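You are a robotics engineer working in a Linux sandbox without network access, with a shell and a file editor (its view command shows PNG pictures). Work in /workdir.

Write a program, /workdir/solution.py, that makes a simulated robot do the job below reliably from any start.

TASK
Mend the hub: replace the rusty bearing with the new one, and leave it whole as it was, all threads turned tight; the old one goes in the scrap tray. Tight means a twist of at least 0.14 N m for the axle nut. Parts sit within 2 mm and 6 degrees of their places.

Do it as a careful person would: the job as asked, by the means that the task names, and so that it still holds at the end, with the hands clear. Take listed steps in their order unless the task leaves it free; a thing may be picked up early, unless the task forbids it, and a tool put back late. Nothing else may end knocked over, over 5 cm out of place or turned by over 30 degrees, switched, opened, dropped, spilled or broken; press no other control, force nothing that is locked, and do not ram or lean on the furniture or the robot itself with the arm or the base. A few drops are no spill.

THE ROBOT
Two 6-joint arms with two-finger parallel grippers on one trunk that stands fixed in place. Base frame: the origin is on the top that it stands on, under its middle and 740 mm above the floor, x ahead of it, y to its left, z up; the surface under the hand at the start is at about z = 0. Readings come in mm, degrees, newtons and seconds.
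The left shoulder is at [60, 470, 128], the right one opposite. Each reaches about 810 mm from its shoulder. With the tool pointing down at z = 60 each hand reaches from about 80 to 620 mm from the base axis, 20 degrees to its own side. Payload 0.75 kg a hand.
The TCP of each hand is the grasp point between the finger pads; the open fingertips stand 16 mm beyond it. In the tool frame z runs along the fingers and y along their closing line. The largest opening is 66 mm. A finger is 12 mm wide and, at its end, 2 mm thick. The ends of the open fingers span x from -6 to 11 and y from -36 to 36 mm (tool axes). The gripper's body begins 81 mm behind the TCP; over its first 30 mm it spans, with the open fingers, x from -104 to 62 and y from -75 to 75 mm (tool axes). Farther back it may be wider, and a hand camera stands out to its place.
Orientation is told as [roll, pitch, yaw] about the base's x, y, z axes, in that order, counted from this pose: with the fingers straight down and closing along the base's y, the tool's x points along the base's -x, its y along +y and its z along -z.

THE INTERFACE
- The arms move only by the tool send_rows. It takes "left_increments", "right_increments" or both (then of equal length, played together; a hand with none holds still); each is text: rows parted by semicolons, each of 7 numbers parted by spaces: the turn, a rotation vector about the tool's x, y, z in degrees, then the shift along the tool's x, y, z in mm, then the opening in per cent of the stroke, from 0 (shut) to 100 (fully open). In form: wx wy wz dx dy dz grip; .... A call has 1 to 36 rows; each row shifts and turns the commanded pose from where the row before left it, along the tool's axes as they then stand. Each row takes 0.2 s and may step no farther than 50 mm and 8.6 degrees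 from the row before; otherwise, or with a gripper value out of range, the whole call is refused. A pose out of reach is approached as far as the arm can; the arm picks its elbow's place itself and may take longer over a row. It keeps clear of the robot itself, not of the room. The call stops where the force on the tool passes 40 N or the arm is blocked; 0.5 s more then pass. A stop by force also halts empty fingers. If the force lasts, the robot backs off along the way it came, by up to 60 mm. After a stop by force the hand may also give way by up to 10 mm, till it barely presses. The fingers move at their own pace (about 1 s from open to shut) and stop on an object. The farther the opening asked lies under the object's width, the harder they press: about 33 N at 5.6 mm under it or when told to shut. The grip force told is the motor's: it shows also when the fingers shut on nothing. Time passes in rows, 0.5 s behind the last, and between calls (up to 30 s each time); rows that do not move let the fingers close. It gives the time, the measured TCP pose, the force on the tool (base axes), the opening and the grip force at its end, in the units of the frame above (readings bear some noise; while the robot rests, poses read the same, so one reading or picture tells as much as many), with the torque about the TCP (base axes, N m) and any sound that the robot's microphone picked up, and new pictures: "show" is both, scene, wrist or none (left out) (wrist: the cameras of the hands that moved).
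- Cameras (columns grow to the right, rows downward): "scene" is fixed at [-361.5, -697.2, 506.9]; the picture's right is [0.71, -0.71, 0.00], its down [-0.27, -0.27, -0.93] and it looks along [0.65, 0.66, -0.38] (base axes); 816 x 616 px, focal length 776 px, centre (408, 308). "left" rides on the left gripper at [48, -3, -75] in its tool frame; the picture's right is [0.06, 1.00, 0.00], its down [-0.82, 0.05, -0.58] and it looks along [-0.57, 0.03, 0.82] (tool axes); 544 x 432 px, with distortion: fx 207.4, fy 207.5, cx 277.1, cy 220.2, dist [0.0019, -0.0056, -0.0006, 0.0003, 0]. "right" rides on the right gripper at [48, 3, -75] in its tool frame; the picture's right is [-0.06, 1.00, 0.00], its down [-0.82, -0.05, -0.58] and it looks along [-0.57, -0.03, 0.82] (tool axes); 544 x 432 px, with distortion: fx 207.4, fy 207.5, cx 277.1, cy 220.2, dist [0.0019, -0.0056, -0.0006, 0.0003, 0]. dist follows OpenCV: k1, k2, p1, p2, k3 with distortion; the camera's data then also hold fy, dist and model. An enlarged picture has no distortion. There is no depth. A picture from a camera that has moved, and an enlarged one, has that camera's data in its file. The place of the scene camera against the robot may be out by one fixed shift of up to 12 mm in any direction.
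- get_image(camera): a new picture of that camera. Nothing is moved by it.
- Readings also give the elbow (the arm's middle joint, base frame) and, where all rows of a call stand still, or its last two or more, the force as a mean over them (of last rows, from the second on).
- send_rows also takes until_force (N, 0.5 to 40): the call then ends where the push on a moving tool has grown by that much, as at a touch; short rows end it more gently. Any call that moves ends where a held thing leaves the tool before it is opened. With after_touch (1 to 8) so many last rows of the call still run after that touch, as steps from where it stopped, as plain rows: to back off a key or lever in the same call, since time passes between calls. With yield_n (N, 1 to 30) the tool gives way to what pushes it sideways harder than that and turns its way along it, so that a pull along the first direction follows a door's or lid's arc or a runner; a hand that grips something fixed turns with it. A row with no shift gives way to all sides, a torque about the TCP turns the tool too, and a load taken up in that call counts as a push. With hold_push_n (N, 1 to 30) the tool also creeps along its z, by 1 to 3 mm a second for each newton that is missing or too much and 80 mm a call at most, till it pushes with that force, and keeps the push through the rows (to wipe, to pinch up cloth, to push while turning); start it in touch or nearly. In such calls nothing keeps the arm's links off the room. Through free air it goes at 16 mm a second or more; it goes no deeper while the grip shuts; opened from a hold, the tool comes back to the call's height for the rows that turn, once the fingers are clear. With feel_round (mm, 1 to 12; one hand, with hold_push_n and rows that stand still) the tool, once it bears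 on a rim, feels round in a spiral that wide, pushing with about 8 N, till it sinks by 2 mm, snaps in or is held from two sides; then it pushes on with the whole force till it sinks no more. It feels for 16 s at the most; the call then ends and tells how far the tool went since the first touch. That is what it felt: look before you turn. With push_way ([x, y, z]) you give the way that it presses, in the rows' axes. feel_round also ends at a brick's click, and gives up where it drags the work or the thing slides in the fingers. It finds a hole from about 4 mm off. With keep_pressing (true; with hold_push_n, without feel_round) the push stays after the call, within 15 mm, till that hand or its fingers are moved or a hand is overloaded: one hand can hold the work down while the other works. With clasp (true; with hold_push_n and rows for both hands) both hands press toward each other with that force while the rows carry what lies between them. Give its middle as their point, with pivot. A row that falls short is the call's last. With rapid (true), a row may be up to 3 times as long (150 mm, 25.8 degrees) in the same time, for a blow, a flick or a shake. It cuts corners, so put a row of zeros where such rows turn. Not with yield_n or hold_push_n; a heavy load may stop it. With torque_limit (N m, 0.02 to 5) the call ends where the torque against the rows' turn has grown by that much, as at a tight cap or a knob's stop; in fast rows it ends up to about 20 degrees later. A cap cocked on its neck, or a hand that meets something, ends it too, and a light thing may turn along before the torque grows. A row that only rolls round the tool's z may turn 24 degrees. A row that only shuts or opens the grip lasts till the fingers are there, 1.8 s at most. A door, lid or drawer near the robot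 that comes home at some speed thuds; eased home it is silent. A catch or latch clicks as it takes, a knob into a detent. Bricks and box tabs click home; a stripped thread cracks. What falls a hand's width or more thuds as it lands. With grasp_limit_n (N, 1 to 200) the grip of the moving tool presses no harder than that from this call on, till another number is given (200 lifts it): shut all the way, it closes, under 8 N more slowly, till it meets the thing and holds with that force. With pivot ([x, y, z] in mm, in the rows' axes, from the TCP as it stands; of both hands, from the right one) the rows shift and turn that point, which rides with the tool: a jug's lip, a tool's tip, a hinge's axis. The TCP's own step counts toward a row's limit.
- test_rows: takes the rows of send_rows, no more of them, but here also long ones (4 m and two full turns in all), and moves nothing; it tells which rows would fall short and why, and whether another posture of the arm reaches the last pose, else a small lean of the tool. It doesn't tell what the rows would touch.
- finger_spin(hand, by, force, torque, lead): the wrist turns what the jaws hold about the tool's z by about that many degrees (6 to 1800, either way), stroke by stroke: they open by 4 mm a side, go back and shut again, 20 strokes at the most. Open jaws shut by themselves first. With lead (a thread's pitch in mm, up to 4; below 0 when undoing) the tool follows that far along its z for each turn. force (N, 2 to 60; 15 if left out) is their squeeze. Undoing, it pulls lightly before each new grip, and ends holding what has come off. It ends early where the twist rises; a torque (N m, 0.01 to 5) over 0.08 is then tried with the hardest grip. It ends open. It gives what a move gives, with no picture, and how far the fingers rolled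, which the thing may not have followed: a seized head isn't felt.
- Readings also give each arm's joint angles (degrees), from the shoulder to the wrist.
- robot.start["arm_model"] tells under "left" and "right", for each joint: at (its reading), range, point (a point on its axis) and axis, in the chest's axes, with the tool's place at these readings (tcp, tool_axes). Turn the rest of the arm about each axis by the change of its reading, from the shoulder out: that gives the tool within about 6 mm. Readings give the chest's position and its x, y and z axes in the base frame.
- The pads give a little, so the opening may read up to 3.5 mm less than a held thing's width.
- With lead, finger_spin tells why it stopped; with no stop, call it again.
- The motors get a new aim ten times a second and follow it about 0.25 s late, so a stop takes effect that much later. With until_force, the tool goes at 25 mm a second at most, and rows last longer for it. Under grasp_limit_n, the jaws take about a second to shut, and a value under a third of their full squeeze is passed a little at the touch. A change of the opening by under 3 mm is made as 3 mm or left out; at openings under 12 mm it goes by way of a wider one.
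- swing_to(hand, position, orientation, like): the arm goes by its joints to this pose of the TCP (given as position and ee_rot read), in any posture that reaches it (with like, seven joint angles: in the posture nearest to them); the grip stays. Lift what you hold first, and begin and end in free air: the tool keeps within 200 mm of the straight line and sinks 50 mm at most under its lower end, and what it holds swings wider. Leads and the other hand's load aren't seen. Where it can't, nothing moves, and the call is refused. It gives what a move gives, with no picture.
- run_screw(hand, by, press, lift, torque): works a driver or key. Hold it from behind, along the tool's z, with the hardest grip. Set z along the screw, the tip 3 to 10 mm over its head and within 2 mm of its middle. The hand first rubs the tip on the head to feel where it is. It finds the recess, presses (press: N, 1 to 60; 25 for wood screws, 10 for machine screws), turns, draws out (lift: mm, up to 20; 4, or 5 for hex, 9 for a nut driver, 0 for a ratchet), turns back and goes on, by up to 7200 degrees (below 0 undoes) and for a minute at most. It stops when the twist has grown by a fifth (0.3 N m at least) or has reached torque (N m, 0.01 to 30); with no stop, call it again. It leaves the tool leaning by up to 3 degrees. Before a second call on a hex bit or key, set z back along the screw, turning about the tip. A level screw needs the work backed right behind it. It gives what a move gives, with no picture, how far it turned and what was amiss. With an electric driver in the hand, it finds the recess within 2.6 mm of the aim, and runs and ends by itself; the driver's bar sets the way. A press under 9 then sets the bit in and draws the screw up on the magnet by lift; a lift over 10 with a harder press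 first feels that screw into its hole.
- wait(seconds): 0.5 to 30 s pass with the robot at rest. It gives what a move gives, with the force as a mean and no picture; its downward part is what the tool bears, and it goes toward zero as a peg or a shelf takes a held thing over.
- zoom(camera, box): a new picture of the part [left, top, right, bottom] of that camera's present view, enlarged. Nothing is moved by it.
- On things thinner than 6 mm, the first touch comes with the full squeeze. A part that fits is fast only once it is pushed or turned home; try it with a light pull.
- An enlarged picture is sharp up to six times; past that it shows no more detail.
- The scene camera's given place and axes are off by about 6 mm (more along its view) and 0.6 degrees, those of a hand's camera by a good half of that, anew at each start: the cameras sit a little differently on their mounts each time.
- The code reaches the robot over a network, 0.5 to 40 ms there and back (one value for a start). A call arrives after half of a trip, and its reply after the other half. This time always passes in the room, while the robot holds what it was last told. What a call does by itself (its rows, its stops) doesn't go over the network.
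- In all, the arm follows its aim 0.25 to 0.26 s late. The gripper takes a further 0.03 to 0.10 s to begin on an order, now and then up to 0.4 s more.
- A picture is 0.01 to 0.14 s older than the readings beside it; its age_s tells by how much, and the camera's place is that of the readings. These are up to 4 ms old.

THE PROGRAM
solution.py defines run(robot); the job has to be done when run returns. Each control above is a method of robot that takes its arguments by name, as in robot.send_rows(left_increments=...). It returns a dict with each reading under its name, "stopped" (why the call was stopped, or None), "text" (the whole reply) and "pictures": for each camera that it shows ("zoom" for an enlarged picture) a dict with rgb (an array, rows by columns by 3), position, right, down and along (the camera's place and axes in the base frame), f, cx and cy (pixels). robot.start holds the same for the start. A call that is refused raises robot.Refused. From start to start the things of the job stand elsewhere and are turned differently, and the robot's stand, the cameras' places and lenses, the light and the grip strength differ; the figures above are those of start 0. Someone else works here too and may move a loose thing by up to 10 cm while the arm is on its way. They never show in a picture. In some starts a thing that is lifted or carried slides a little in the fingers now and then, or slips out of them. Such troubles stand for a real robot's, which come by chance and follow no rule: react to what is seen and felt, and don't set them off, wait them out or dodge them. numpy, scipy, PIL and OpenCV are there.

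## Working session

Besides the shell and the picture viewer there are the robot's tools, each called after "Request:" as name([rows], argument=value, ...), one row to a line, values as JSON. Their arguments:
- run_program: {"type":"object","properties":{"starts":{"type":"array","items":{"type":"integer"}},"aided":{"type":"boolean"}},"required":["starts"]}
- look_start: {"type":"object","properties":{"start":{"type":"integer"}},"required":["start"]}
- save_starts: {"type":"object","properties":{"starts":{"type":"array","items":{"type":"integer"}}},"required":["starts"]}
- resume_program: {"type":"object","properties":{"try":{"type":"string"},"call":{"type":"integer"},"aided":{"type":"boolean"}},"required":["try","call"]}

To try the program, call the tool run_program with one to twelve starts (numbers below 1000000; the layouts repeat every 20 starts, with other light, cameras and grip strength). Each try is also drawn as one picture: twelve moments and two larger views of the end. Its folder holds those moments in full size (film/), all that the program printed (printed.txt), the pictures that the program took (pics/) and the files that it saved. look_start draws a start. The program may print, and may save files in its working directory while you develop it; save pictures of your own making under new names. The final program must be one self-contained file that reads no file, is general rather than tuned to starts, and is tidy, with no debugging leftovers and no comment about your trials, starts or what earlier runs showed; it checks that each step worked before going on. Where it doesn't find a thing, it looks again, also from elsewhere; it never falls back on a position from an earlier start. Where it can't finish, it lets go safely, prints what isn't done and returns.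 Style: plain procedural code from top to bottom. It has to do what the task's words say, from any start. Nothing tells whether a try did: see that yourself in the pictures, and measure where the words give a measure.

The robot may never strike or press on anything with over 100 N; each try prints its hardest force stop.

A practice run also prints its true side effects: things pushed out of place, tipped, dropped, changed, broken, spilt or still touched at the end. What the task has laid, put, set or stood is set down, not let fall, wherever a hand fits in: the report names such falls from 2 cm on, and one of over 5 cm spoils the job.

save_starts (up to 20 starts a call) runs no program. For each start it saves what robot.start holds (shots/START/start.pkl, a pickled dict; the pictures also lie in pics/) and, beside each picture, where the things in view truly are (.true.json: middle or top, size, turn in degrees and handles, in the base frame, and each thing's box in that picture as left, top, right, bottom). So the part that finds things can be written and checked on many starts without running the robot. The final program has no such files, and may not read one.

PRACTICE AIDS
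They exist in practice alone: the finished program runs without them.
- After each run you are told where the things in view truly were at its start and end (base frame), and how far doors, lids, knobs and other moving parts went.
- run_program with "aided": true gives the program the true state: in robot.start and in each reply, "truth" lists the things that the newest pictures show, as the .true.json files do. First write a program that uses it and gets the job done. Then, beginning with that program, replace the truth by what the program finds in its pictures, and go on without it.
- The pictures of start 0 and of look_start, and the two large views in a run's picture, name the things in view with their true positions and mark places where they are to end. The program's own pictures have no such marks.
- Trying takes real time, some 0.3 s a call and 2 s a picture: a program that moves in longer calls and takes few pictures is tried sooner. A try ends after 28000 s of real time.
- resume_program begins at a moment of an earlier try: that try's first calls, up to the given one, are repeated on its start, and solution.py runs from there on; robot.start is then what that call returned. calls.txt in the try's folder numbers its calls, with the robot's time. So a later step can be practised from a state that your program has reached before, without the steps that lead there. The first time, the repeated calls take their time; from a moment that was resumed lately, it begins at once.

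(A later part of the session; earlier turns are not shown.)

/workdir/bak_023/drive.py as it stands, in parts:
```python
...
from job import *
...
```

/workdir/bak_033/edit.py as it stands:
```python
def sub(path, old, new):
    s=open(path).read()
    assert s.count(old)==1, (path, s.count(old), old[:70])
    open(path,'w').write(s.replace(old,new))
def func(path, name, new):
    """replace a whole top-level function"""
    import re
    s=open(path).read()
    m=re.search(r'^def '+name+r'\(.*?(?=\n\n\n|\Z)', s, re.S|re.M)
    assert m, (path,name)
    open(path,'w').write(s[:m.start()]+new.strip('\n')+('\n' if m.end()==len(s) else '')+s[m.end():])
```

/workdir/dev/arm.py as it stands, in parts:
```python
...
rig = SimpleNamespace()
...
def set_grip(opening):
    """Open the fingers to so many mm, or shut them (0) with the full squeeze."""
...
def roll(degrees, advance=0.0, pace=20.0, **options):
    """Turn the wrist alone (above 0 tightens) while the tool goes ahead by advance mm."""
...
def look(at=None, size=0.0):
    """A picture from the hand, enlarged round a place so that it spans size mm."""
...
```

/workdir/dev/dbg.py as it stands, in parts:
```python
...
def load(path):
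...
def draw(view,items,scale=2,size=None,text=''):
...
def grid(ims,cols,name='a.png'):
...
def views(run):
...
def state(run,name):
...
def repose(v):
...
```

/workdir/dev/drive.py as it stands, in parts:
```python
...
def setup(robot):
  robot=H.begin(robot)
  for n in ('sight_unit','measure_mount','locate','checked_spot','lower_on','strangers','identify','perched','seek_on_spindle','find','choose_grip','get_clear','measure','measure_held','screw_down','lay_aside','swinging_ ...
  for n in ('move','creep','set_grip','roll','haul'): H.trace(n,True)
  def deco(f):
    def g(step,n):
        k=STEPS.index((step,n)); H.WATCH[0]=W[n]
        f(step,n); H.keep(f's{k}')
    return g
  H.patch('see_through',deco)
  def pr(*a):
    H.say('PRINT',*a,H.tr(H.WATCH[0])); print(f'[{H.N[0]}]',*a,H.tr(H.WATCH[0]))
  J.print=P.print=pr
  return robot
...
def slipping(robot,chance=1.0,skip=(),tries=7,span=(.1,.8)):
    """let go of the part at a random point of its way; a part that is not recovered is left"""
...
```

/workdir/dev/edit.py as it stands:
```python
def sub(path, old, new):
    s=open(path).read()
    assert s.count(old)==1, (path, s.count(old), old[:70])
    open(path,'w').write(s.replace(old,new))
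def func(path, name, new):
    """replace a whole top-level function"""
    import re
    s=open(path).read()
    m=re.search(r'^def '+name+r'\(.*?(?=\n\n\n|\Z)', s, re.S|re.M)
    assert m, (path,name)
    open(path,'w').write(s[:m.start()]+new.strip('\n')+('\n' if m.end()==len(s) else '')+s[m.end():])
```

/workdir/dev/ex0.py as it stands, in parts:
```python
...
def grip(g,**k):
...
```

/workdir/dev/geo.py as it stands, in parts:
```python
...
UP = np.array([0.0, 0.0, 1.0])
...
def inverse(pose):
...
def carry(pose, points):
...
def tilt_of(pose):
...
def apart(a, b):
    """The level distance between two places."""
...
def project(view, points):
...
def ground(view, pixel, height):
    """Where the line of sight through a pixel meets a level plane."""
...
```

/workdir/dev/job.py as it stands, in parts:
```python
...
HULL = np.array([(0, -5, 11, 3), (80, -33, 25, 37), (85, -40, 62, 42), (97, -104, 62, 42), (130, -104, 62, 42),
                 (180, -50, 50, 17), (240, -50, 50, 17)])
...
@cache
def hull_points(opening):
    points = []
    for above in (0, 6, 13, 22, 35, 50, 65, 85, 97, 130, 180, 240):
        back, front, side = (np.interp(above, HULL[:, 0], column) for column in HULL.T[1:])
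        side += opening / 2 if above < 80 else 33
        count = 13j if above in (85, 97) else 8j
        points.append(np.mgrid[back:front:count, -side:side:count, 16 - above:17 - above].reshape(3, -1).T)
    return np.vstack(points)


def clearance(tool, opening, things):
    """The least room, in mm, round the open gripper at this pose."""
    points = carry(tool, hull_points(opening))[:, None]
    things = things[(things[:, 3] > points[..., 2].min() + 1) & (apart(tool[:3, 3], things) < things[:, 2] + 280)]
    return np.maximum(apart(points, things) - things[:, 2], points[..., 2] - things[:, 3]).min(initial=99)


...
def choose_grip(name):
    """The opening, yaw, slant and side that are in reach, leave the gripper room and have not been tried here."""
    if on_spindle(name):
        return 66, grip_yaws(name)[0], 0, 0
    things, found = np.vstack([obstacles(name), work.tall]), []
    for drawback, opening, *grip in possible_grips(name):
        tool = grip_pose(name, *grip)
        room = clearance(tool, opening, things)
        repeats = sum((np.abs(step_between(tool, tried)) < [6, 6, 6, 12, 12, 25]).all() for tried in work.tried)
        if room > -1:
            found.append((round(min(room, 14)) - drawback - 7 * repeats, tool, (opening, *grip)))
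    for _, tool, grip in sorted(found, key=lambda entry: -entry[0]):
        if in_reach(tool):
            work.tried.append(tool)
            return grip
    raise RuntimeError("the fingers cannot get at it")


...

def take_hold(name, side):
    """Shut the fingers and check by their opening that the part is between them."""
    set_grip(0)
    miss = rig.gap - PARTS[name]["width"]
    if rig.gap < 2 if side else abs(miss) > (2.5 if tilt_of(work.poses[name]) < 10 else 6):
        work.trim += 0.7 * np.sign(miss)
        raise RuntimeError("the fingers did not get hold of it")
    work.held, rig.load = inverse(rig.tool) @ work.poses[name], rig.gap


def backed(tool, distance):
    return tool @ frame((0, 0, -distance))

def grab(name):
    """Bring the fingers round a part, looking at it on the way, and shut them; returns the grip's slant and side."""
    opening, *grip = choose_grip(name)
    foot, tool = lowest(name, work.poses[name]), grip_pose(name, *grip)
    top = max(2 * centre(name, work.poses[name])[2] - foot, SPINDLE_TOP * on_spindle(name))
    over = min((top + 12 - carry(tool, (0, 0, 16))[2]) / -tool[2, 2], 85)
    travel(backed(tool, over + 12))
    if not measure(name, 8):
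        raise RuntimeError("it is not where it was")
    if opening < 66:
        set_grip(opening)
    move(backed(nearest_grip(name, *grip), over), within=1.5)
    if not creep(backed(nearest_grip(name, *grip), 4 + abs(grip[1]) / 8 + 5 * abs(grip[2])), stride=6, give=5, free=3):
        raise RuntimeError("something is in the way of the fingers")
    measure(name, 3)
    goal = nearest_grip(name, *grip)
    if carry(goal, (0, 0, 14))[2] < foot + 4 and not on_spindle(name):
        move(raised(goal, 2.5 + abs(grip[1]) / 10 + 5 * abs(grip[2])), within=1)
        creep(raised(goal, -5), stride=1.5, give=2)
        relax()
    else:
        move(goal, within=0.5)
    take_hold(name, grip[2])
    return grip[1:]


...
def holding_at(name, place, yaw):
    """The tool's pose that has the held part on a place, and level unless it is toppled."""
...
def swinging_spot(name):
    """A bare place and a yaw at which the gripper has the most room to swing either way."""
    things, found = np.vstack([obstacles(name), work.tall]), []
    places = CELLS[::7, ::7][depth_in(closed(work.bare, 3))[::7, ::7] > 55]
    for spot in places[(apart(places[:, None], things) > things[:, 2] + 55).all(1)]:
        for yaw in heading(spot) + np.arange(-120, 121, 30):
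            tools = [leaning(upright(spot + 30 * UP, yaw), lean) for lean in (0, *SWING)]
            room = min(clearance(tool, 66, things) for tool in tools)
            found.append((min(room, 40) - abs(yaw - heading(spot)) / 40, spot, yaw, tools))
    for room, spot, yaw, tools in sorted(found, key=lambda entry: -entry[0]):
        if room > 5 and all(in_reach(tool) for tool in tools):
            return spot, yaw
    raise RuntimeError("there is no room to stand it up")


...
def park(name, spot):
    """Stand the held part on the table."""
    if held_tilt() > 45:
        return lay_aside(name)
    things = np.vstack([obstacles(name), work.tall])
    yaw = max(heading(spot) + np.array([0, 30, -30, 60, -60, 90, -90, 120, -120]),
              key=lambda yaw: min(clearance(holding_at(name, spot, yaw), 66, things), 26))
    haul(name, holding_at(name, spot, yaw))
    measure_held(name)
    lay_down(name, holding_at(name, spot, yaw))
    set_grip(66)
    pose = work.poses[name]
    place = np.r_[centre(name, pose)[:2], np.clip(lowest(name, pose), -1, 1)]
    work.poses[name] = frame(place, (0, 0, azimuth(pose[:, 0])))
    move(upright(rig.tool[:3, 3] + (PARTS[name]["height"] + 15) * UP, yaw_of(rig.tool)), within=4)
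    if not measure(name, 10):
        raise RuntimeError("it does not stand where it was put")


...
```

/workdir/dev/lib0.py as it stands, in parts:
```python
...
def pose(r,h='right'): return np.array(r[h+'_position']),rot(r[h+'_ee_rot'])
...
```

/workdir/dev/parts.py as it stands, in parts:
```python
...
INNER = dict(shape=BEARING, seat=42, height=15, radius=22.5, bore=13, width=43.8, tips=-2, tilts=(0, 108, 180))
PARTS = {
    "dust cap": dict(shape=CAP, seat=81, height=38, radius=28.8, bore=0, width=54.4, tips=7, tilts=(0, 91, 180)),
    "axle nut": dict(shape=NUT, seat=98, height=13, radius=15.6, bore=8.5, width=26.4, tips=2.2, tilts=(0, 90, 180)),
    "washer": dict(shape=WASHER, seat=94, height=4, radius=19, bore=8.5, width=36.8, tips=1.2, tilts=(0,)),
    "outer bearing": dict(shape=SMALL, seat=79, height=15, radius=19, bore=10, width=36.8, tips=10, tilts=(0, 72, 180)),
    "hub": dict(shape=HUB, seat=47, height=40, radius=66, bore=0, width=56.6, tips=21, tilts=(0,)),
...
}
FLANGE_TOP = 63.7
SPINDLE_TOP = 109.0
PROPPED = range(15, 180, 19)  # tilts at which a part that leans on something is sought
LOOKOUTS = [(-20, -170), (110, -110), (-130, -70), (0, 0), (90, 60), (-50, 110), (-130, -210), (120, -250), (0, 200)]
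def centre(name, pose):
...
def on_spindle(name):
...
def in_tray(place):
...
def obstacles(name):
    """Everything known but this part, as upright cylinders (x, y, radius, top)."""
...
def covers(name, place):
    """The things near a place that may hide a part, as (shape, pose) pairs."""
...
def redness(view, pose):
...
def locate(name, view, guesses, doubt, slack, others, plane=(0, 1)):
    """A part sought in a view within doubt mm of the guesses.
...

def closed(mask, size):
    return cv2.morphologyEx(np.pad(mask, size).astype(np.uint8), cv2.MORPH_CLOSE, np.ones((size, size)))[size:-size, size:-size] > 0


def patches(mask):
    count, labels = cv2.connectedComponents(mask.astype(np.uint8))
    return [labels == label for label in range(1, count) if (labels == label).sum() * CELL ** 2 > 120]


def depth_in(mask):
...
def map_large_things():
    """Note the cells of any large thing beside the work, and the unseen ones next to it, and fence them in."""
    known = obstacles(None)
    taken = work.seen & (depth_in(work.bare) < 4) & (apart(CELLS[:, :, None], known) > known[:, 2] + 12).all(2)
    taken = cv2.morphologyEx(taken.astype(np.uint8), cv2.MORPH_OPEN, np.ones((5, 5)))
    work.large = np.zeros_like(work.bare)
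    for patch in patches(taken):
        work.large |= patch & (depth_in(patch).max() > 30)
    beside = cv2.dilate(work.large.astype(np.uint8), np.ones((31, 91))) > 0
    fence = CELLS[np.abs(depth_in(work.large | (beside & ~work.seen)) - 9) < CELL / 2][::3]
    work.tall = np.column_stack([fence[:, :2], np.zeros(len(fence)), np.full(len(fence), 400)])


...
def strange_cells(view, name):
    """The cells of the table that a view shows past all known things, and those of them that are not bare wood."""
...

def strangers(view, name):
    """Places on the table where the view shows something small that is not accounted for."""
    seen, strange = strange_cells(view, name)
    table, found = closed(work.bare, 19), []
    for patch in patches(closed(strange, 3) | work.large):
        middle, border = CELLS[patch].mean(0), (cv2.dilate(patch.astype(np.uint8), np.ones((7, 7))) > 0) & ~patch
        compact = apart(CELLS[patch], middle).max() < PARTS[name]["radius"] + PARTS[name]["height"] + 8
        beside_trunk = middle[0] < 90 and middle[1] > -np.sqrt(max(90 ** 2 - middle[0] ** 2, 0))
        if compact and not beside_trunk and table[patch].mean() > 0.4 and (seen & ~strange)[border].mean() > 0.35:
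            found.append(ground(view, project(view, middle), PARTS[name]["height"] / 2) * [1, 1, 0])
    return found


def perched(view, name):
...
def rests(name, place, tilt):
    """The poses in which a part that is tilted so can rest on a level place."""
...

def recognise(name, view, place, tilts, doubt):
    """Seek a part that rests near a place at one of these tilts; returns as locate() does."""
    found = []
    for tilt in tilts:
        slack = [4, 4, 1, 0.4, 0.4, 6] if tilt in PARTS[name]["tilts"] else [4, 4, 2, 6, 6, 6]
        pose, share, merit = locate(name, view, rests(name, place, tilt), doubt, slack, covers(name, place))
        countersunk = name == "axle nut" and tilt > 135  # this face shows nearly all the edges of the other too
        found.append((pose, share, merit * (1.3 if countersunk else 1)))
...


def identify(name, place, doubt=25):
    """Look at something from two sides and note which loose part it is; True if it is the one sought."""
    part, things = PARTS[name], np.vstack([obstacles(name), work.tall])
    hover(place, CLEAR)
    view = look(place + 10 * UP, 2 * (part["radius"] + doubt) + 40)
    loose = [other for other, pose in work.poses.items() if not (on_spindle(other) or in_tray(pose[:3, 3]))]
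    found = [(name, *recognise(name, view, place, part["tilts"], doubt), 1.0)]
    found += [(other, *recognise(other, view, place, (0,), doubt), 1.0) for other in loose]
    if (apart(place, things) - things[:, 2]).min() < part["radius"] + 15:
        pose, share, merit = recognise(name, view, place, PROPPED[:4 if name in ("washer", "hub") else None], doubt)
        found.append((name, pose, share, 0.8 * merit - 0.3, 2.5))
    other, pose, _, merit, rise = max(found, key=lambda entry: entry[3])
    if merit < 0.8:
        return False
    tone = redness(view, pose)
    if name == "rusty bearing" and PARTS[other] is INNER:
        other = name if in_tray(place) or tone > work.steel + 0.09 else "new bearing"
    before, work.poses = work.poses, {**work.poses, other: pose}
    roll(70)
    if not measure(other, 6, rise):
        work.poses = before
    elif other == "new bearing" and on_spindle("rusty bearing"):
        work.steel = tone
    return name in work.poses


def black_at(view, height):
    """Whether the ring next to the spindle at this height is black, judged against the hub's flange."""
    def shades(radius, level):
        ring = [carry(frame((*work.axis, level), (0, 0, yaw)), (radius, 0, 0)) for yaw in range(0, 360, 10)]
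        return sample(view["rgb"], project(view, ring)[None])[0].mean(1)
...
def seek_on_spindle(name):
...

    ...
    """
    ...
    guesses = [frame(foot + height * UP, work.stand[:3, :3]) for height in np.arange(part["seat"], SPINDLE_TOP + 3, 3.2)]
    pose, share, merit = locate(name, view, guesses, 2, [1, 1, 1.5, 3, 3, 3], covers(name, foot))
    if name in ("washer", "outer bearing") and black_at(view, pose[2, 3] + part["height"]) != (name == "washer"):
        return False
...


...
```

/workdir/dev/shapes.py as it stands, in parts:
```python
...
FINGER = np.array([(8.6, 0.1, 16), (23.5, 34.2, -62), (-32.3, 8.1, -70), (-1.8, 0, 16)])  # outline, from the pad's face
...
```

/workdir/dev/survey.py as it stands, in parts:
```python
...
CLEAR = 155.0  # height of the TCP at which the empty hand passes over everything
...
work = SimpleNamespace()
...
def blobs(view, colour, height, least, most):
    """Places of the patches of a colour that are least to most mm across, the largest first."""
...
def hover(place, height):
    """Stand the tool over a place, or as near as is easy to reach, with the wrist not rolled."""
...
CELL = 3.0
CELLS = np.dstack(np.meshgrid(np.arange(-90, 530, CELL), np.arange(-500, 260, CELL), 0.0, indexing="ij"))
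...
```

View /workdir/dev/a.png

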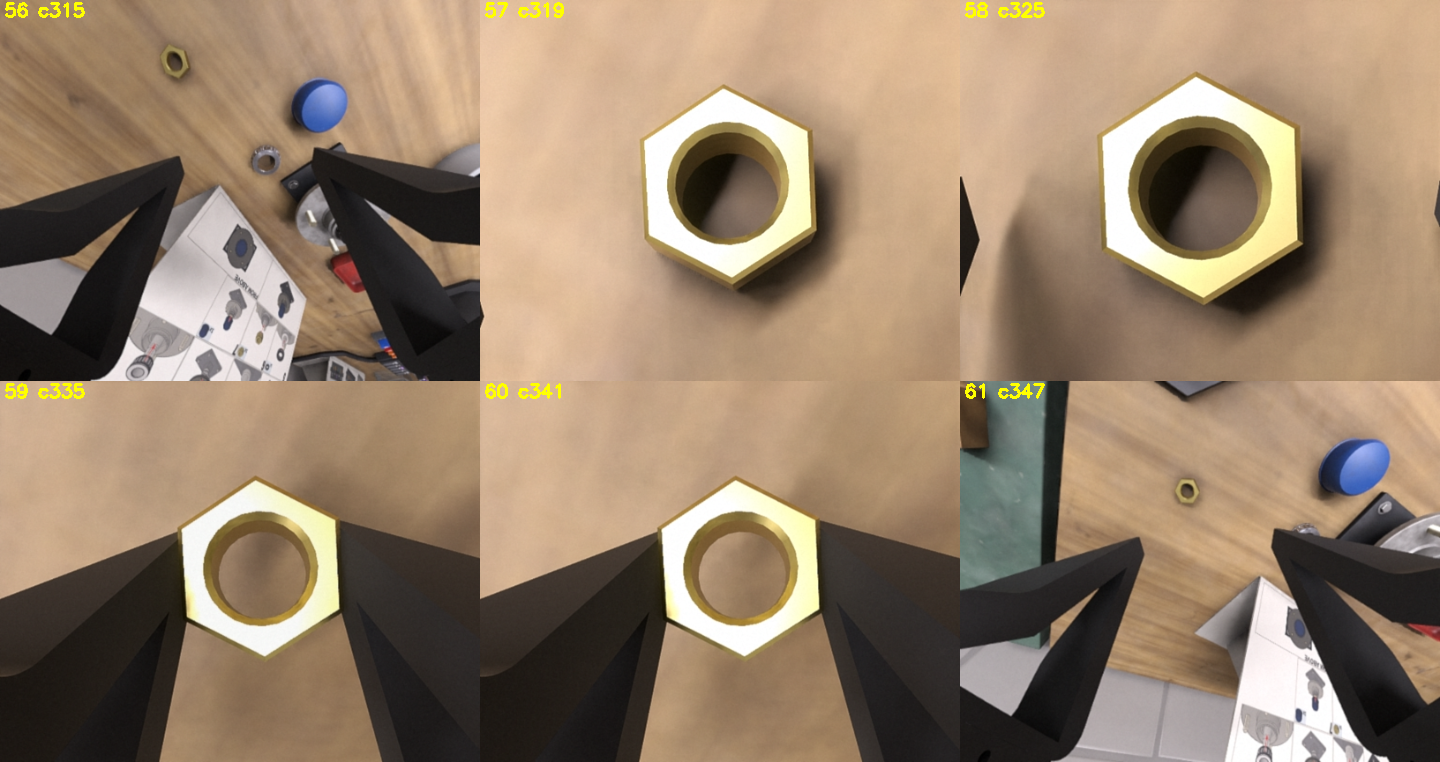

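```bash
cd /workdir/dev; python - <<'E'
from edit import *
func('job.py','take_hold','''
def take_hold(name, side):
    """Shut the fingers and check by their opening that the part is between them."""
    set_grip(0)
    miss = rig.gap - PARTS[name]["width"]
    if rig.gap < 2 if side else abs(miss) > (2.5 if tilt_of(work.poses[name]) < 10 else 6):
        work.trim += 0.7 * np.sign(miss)
        raise RuntimeError("the fingers did not get hold of it")
    work.held, rig.load = inverse(rig.tool) @ work.poses[name], rig.gap
    if not side and not on_spindle(name):
        work.held[1, 3] -= centre(name, work.held)[1]
''')
sub('job.py','if carry(goal, (0, 0, 14))[2] < foot + 4 and not on_spindle(name):','if carry(goal, FINGER[[0, 3]])[:, 2].min() < foot + 2 and not on_spindle(name):')
func('job.py','hull_points','''
def hull_points(opening, shut):
    """Points that fill the gripper's body and the way of its fingers from one opening to another."""
    points = []
    for above in (0, 6, 13, 22, 35, 50, 65, 85, 97, 130, 180, 240):
        back, front, side = (np.interp(above, HULL[:, 0], column) for column in HULL.T[1:])
        inner, outer = (shut / 2, opening / 2 + side) if above < 80 else (6, 33 + side)
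        count = 13j if above in (85, 97) else 6j
        points.append(np.mgrid[back:front:count, inner:outer:count / 1.5, 16 - above:17 - above].reshape(3, -1).T)
    return np.vstack(points + [half * [1, -1, 1] for half in points])
''')
func('job.py','clearance','''
def clearance(tool, things, opening=66, shut=0):
    """The least room, in mm, round the gripper at this pose."""
    points = carry(tool, hull_points(opening, shut))[:, None]
    things = things[(things[:, 3] > points[..., 2].min() + 1) & (apart(tool[:3, 3], things) < things[:, 2] + 280)]
    return np.maximum(apart(points, things) - things[:, 2], points[..., 2] - things[:, 3]).min(initial=99)
''')
sub('job.py','room = clearance(tool, opening, things)','room = clearance(tool, things, opening, 0 if grip[2] else PARTS[name]["width"])')
sub('job.py','clearance(tool, 66, things) for tool','clearance(tool, things) for tool')
sub('job.py','clearance(holding_at(name, spot, yaw), 66, things)','clearance(holding_at(name, spot, yaw), things)')
E
grep -n "@cache" -A2 job.py; cat v22.py v23.py; python lg.py 032_start362 0 9999 'PRINT|choose_grip|identify' | cut -c1-170 | head -70
```

```text
12:@cache
13-def hull_points(opening, shut):
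14-    """Points that fill the gripper's body and the way of its fingers from one opening to another."""
from dbg import *
from job import *
ims=[]
for run,n,key in (('031_start340',330,'axle nut'),('031_start342',545,'small bearing'),('031_start345',330,'axle nut'),('031_start350',405,'small bearing'),('031_start353',600,'trailer hub'),('031_start356',430,'trailer hub')):
    A=[v for v in views(run) if n<v['call']<n+60 and key in v['truth']]
    c=np.array(A[-1]['truth'][key]['centre'],float)
    A=[v for v in A if inside(v,project(v,c)[None],60)[0] and not hidden(v['pose'][:3,3],c[None],v['blinds'])[0]]
    v=max(A,key=lambda v:min(v['f']/np.linalg.norm(v['pose'][:3,3]-c),3.0 if 'hub' not in key else 1.5))
    ims.append(draw(v,[],0.9,text=run+' '+str(v['call'])))
grid(ims,3)
from dbg import *
from job import *
import parts,time,glob
# perched() and propped recognition on the saved failures
for run,s,n,key,name in (('031_start340','s1',320,'axle nut','axle nut'),('031_start342','s3',537,'small bearing','outer bearing'),('031_start350','s3',398,'small bearing','outer bearing'),('031_start356','s4',426,'trailer hub','hub')):
    state(run,s); work.poses.pop(name)
    A=[v for v in views(run) if n<v['call']<n+(12 if '340' in run else 34)]
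    print(run,A[-1]['truth'][key]['centre'],A[-1]['truth'][key]['tilt'])
    for v in A:
        if 'dist' in v: print('   ',v['call'],v['tool'][:3,3].round(),'table',[p.round() for p in strangers(v,name)],'stand',[p.round() for p in perched(v,name)])
[34] identify (new bearing, [136.7 -231.6 0], 25) -> True 
[36] choose_grip (dust cap) -> (66, 74.7, 0, 0) 
[79] PRINT dust cap: INJECTED at r=76 /dust 179 -267 19 t180 y-155 
[90] identify (dust cap, [207.6 -115.9 63.7], 25) -> False 
[94] identify (dust cap, [184.9 -261.3 0], 25) -> True 
[97] choose_grip (dust cap) -> (66, 1.5, -32, 0) 
[132] PRINT dust cap: it lay awkwardly and has to be gripped anew /dust 15 -224 28 t91 y-110 
[143] identify (dust cap, [8.2 -221.2 0], 25) -> True 
[148] choose_grip (dust cap) -> (66, -19.2, 0, 0) 
[181] PRINT dust cap: it lay awkwardly and has to be gripped anew /dust -27 -218 19 t0 y-40 
[192] identify (dust cap, [205.0 -120.0 63.7], 25) -> False 
[196] identify (dust cap, [212.6 -109.7 63.7], 25) -> False 
[204] identify (dust cap, [210.2 -86.3 63.7], 25) -> False 
[208] identify (dust cap, [244.7 -79.4 0], 25) -> False 
[216] PRINT dust cap: it cannot be found /dust -27 -218 19 t0 y-40 
[228] identify (dust cap, [201.4 -81.3 63.7], 25) -> False 
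[246] identify (dust cap, [212.3 -116.7 63.7], 25) -> False 
[248] PRINT dust cap: it cannot be found /dust -27 -218 19 t0 y-40 
[259] identify (dust cap, [122.7 -77.8 63.7], 25) -> False 
[265] identify (dust cap, [212.4 -110.9 63.7], 25) -> False 
[269] identify (dust cap, [199.9 -130.9 63.7], 25) -> False 
[275] identify (dust cap, [211.6 -94.8 63.7], 25) -> False 
[283] PRINT dust cap: it cannot be found /dust -27 -218 19 t0 y-40 
[294] identify (dust cap, [200.0 -80.1 63.7], 25) -> False 
[301] identify (dust cap, [211.2 -108.3 63.7], 25) -> False 
[316] PRINT dust cap: it cannot be found /dust -27 -218 19 t0 y-40 
[322] choose_grip (axle nut) -> (66, 59.7, 0, 0) 
[415] PRINT axle nut: INJECTED at r=25 /axle 212 -125 76 t90 y-176 
[428] identify (axle nut, [215.1 -120.1 63.7], 25) -> True 
[430] choose_grip (axle nut) RAISED the fingers cannot get at it /axle 212 -125 76 t90 y-176 
[430] PRINT axle nut: the fingers cannot get at it /axle 212 -125 76 t90 y-176 
[443] identify (axle nut, [214.1 -118.6 63.7], 25) -> True 
[445] choose_grip (axle nut) RAISED the fingers cannot get at it /axle 212 -125 76 t90 y-176 
[445] PRINT axle nut: the fingers cannot get at it /axle 212 -125 76 t90 y-176 
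[458] identify (axle nut, [214.3 -118.5 63.7], 25) -> True 
[460] choose_grip (axle nut) RAISED the fingers cannot get at it /axle 212 -125 76 t90 y-176 
[460] PRINT axle nut: the fingers cannot get at it /axle 212 -125 76 t90 y-176 
[473] identify (axle nut, [214.4 -120.1 63.7], 25) -> True 
[475] choose_grip (axle nut) RAISED the fingers cannot get at it /axle 212 -125 76 t90 y-176 
[475] PRINT axle nut: the fingers cannot get at it /axle 212 -125 76 t90 y-176 
[488] identify (axle nut, [214.3 -119.1 63.7], 25) -> True 
[490] choose_grip (axle nut) RAISED the fingers cannot get at it /axle 212 -125 76 t90 y-176 
[490] PRINT axle nut: the fingers cannot get at it /axle 212 -125 76 t90 y-176 
[503] identify (axle nut, [214.4 -118.9 63.7], 25) -> True 
[505] choose_grip (axle nut) RAISED the fingers cannot get at it /axle 212 -125 76 t90 y-176 
[505] PRINT axle nut: the fingers cannot get at it /axle 212 -125 76 t90 y-176 
[509] PRINT Stopped: blocked. Not done: take off the axle nut, take off the washer, take off the outer bearing, take off the hub, take off the rusty bearing, put on the n
```

```bash
cd /workdir/dev; cat > v26.py <<'E'
from dbg import *
from job import *
import parts
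run='032_start362'; state(run,'s0'); work.poses.pop('dust cap')
A=[v for v in views(run) if 183<v['call']<216 and 'dist' in v]
ims=[]
for v in A[:3]:
    ims.append(draw(v,[],0.9,text=str(v['call'])))
    print(v['call'],blobs(v,'blue',25,35,85),strangers(v,'dust cap'))
for v in A[:3]:
    seen,strange=strange_cells(v,'dust cap')
    m=np.dstack([closed(work.bare,19)*120,seen*120,strange*255]).astype(np.uint8)[::-1,::-1]
    ims.append(cv2.resize(m,None,fx=1.9,fy=1.9,interpolation=0))
grid(ims,3)
E
python v26.py
```

```text
188 [array([ -28.42, -217.93,   25.  ])] []
190 [array([ -29.48, -218.22,   25.  ])] []
194 [] []
```

View /workdir/dev/a.png

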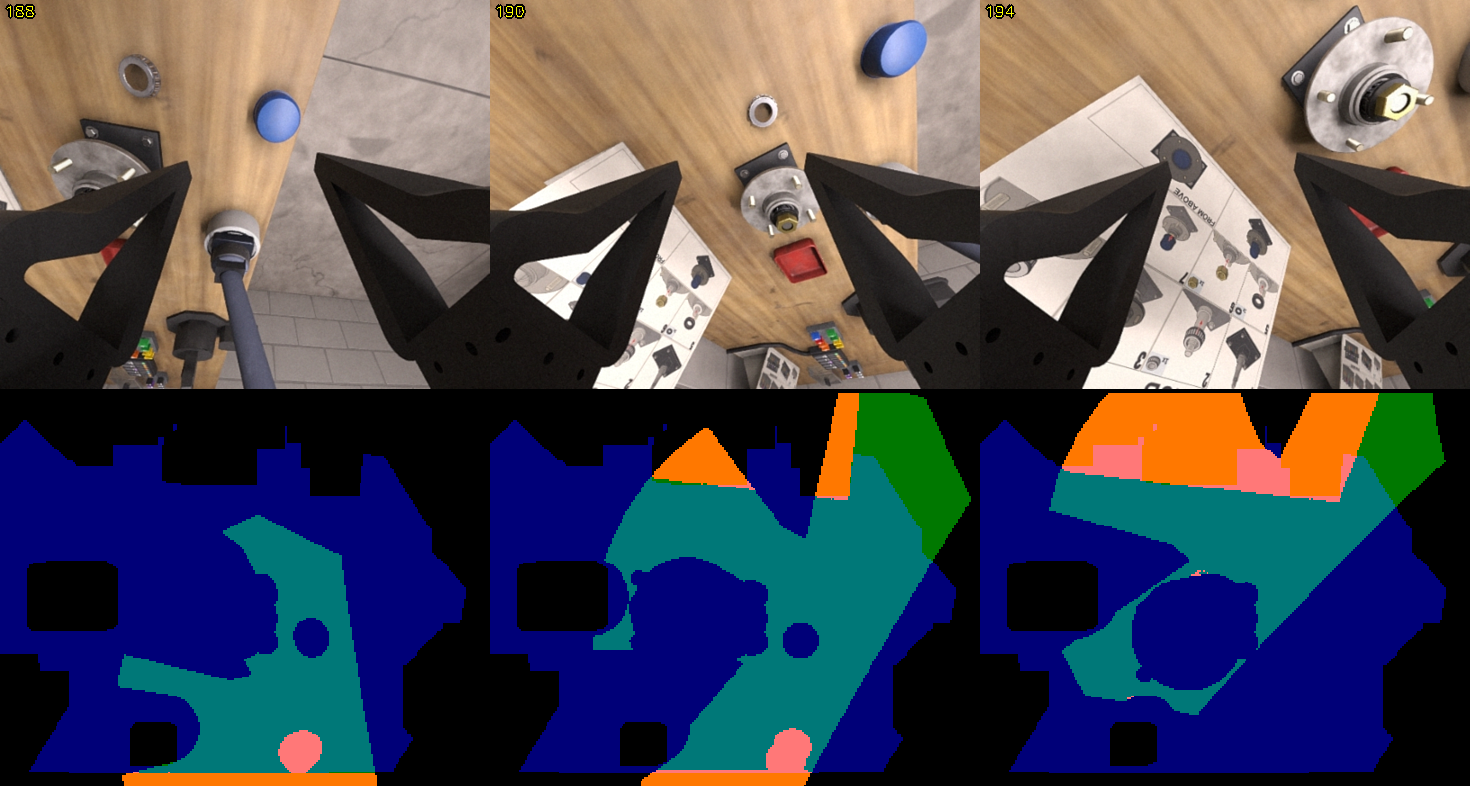

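```bash
cd /workdir/dev; cp parts.py parts_033.py; python - <<'E'
from edit import *
func('parts.py','strangers','''
def strangers(view, name):
    """Places on the table where the view shows something small that is not accounted for."""
    seen, strange = strange_cells(view, name)
    found = blobs(view, "blue", 25, 35, 85) if name == "dust cap" else []
    for patch in patches(closed(strange & (depth_in(closed(work.bare, 19)) > 7), 3) | work.large):
        middle, border = CELLS[patch].mean(0), grown(patch, 7, 7) & ~patch
        compact = apart(CELLS[patch], middle).max() < PARTS[name]["radius"] + PARTS[name]["height"] + 8
        beside_trunk = middle[0] < 90 and middle[1] > -np.sqrt(max(90 ** 2 - middle[0] ** 2, 0))
        if compact and not beside_trunk and (seen & ~strange)[border].mean() > 0.35:
            found.append(ground(view, project(view, middle), PARTS[name]["height"] / 2))
    return [place * [1, 1, 0] for place in found]
''')
func('parts.py','closed','''
def closed(mask, size):
    padded = np.pad(mask, size).astype(np.uint8)
    return cv2.morphologyEx(padded, cv2.MORPH_CLOSE, np.ones((size, size)))[size:-size, size:-size] > 0


def grown(mask, rows, columns):
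    return cv2.dilate(mask.astype(np.uint8), np.ones((rows, columns))) > 0
''')
sub('parts.py','''    beside = cv2.dilate(work.large.astype(np.uint8), np.ones((31, 91))) > 0
    fence = CELLS[np.abs(depth_in(work.large | (beside & ~work.seen)) - 9) < CELL / 2][::3]
''','''    fence = CELLS[np.abs(depth_in(work.large | (grown(work.large, 31, 91) & ~work.seen)) - 9) < CELL / 2][::3]
''')
func('parts.py','recognise','''
def recognise(name, view, place, tilt, doubt):
    """Seek a part that rests near a place at this tilt; returns what confirm() asks."""
    level = tilt in PARTS[name]["tilts"]
    slack = [4, 4, 1, 0.4, 0.4, 6] if level else [4, 4, 2, 6, 6, 6]
    pose, _, merit = locate(name, view, rests(name, place, tilt), doubt, slack, covers(name, place))
    countersunk = name == "axle nut" and tilt > 135  # this face shows nearly all the edges of the other too
    weight = (1 if level else 0.75) * (1.3 if countersunk else 1)
    return weight * merit, weight, name, pose, slack


def confirm(view, merit, weight, name, pose, slack):
    """Check a recognised part in a second view; returns the merit in both, the name and the pose."""
    pose, share, again = locate(name, view, [pose], 6, slack, covers(name, pose[:3, 3]))
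    return (merit + weight * again) * (share > 0.45), name, pose
''')
func('parts.py','identify','''
def identify(name, place, doubt=25):
    """Look at something from two sides and note which loose part it is; True if it is the one sought."""
    part, things = PARTS[name], np.vstack([obstacles(name), work.tall])
    cases = [(name, place, tilt) for tilt in part["tilts"]]
    cases += [(other, place, 0) for other, pose in work.poses.items() if not (on_spindle(other) or in_tray(pose[:3, 3]))]
    if (apart(place, things) - things[:, 2]).min() < part["radius"] + 15:
        cases += [(name, place, tilt) for tilt in PROPPED[:4 if name in ("washer", "hub") else None]]
    if place[2] == FLANGE_TOP:
        cases.append((name, np.r_[place[:2], STUD_TOP], 0))
    hover(place, CLEAR)
    view = look(place + 10 * UP, 2 * (part["radius"] + doubt) + 40)
    found = sorted((recognise(other, view, level, tilt, doubt) for other, level, tilt in cases), key=lambda e: -e[0])
    if found[0][0] < 0.6:
        return False
    roll(70)
    found = [entry for entry in found[:5] if entry[0] > 0]
    middles = np.array([centre(entry[2], entry[3]) for entry in found])
    second = look(middles.mean(0), 2 * part["radius"] + 40 + np.linalg.norm(np.ptp(middles, axis=0)))
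    merit, other, pose = max((confirm(second, *entry) for entry in found), key=lambda entry: entry[0])
    if merit < 1.5:
        return False
    tone = redness(second, pose)
    if name == "rusty bearing" and PARTS[other] is INNER:
        other = name if in_tray(place) or tone > work.steel + 0.09 else "new bearing"
    if other == "new bearing" and on_spindle("rusty bearing"):
        work.steel = tone
    work.poses[other] = pose
    return other == name
''')
sub('parts.py','FLANGE_TOP = 63.7\n','FLANGE_TOP = 63.7\nSTUD_TOP = 87.0\n')
sub('parts.py','''    pose, share, merit = locate(name, view, guesses, 2, [1, 1, 1.5, 3, 3, 3], covers(name, foot))
''','''    doubt, slack = (14, [4, 4, 2, 8, 8, 3]) if name == "dust cap" else (2, [1, 1, 1.5, 3, 3, 3])
    pose, share, merit = locate(name, view, guesses, doubt, slack, covers(name, foot))
''')
sub('job.py','''    places = CELLS[::7, ::7][depth_in(closed(work.bare, 3))[::7, ::7] > 55]
    for spot in places[(apart(places[:, None], things) > things[:, 2] + 55).all(1)]:
''','''    places = CELLS[::7, ::7][depth_in(closed(work.bare, 3))[::7, ::7] > 55]
    for spot in places[(apart(places[:, None], things) > things[:, 2] + 55).all(1) & (places[:, 0] > 50)]:
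''')
sub('job.py','if room > -1:','if room > -1 - min(work.attempt, 8):')
E
cat > v27.py <<'E'
from dbg import *
from job import *
import parts, parts_033 as old, glob, os
# strangers(): old against new on the first search for the new bearing
tot=np.zeros(4,int)
for d in sorted(glob.glob('/workdir/runs/0[23][0129]_start[23]*')):
    run=os.path.basename(d)
    if not os.path.exists(d+'/s0.pkl') or run[:3] not in('029','030','031','032'): continue
    state(run,'s0'); c=work.poses.pop('new bearing')[:3,3]
    n=pickle.load(open(d+'/s0.pkl','rb'))[2]
    A=[v for v in views(run) if v['call']<=n and 'dist' in v][3:]
    r=np.zeros(4,int)
    for v in A:
        repose(v)
        for k,m in enumerate((old,parts)):
            p=m.strangers(v,'new bearing'); good=sum(apart(x,c)<20 for x in p); r[2*k]+=good; r[2*k+1]+=len(p)-good
    tot+=r
    if r[0]!=r[2] or r[3]>r[1]: print(run,r,c.round())
print(tot)
E
python v27.py
```

```text
029_start304 [2 4 2 7] [  72. -322.   -1.]
029_start305 [12 17 12 20] [ 224. -211.   -1.]
029_start308 [6 0 6 1] [  66. -154.   -1.]
029_start311 [7 0 7 1] [ 285. -123.   -1.]
029_start317 [4 0 4 1] [ 127. -281.   -1.]
029_start318 [5 3 5 4] [  27. -160.   -1.]
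030_start305 [6 5 6 9] [ 217. -211.   -0.]
031_start356 [3 1 3 2] [ 161. -239.   -1.]
[153  36 153  48]
```

```bash
cd /workdir; cat > solution.py <<'E'
import sys
sys.path.insert(0,'/workdir/dev')
import drive
def run(robot):
    drive.slipping(robot,0.55,('hub',))
E
cd dev; sed -i "s/'recognise','in_reach'/'recognise','confirm','in_reach'/" drive.py; python -c "import job"
```

```text
(no output)
```

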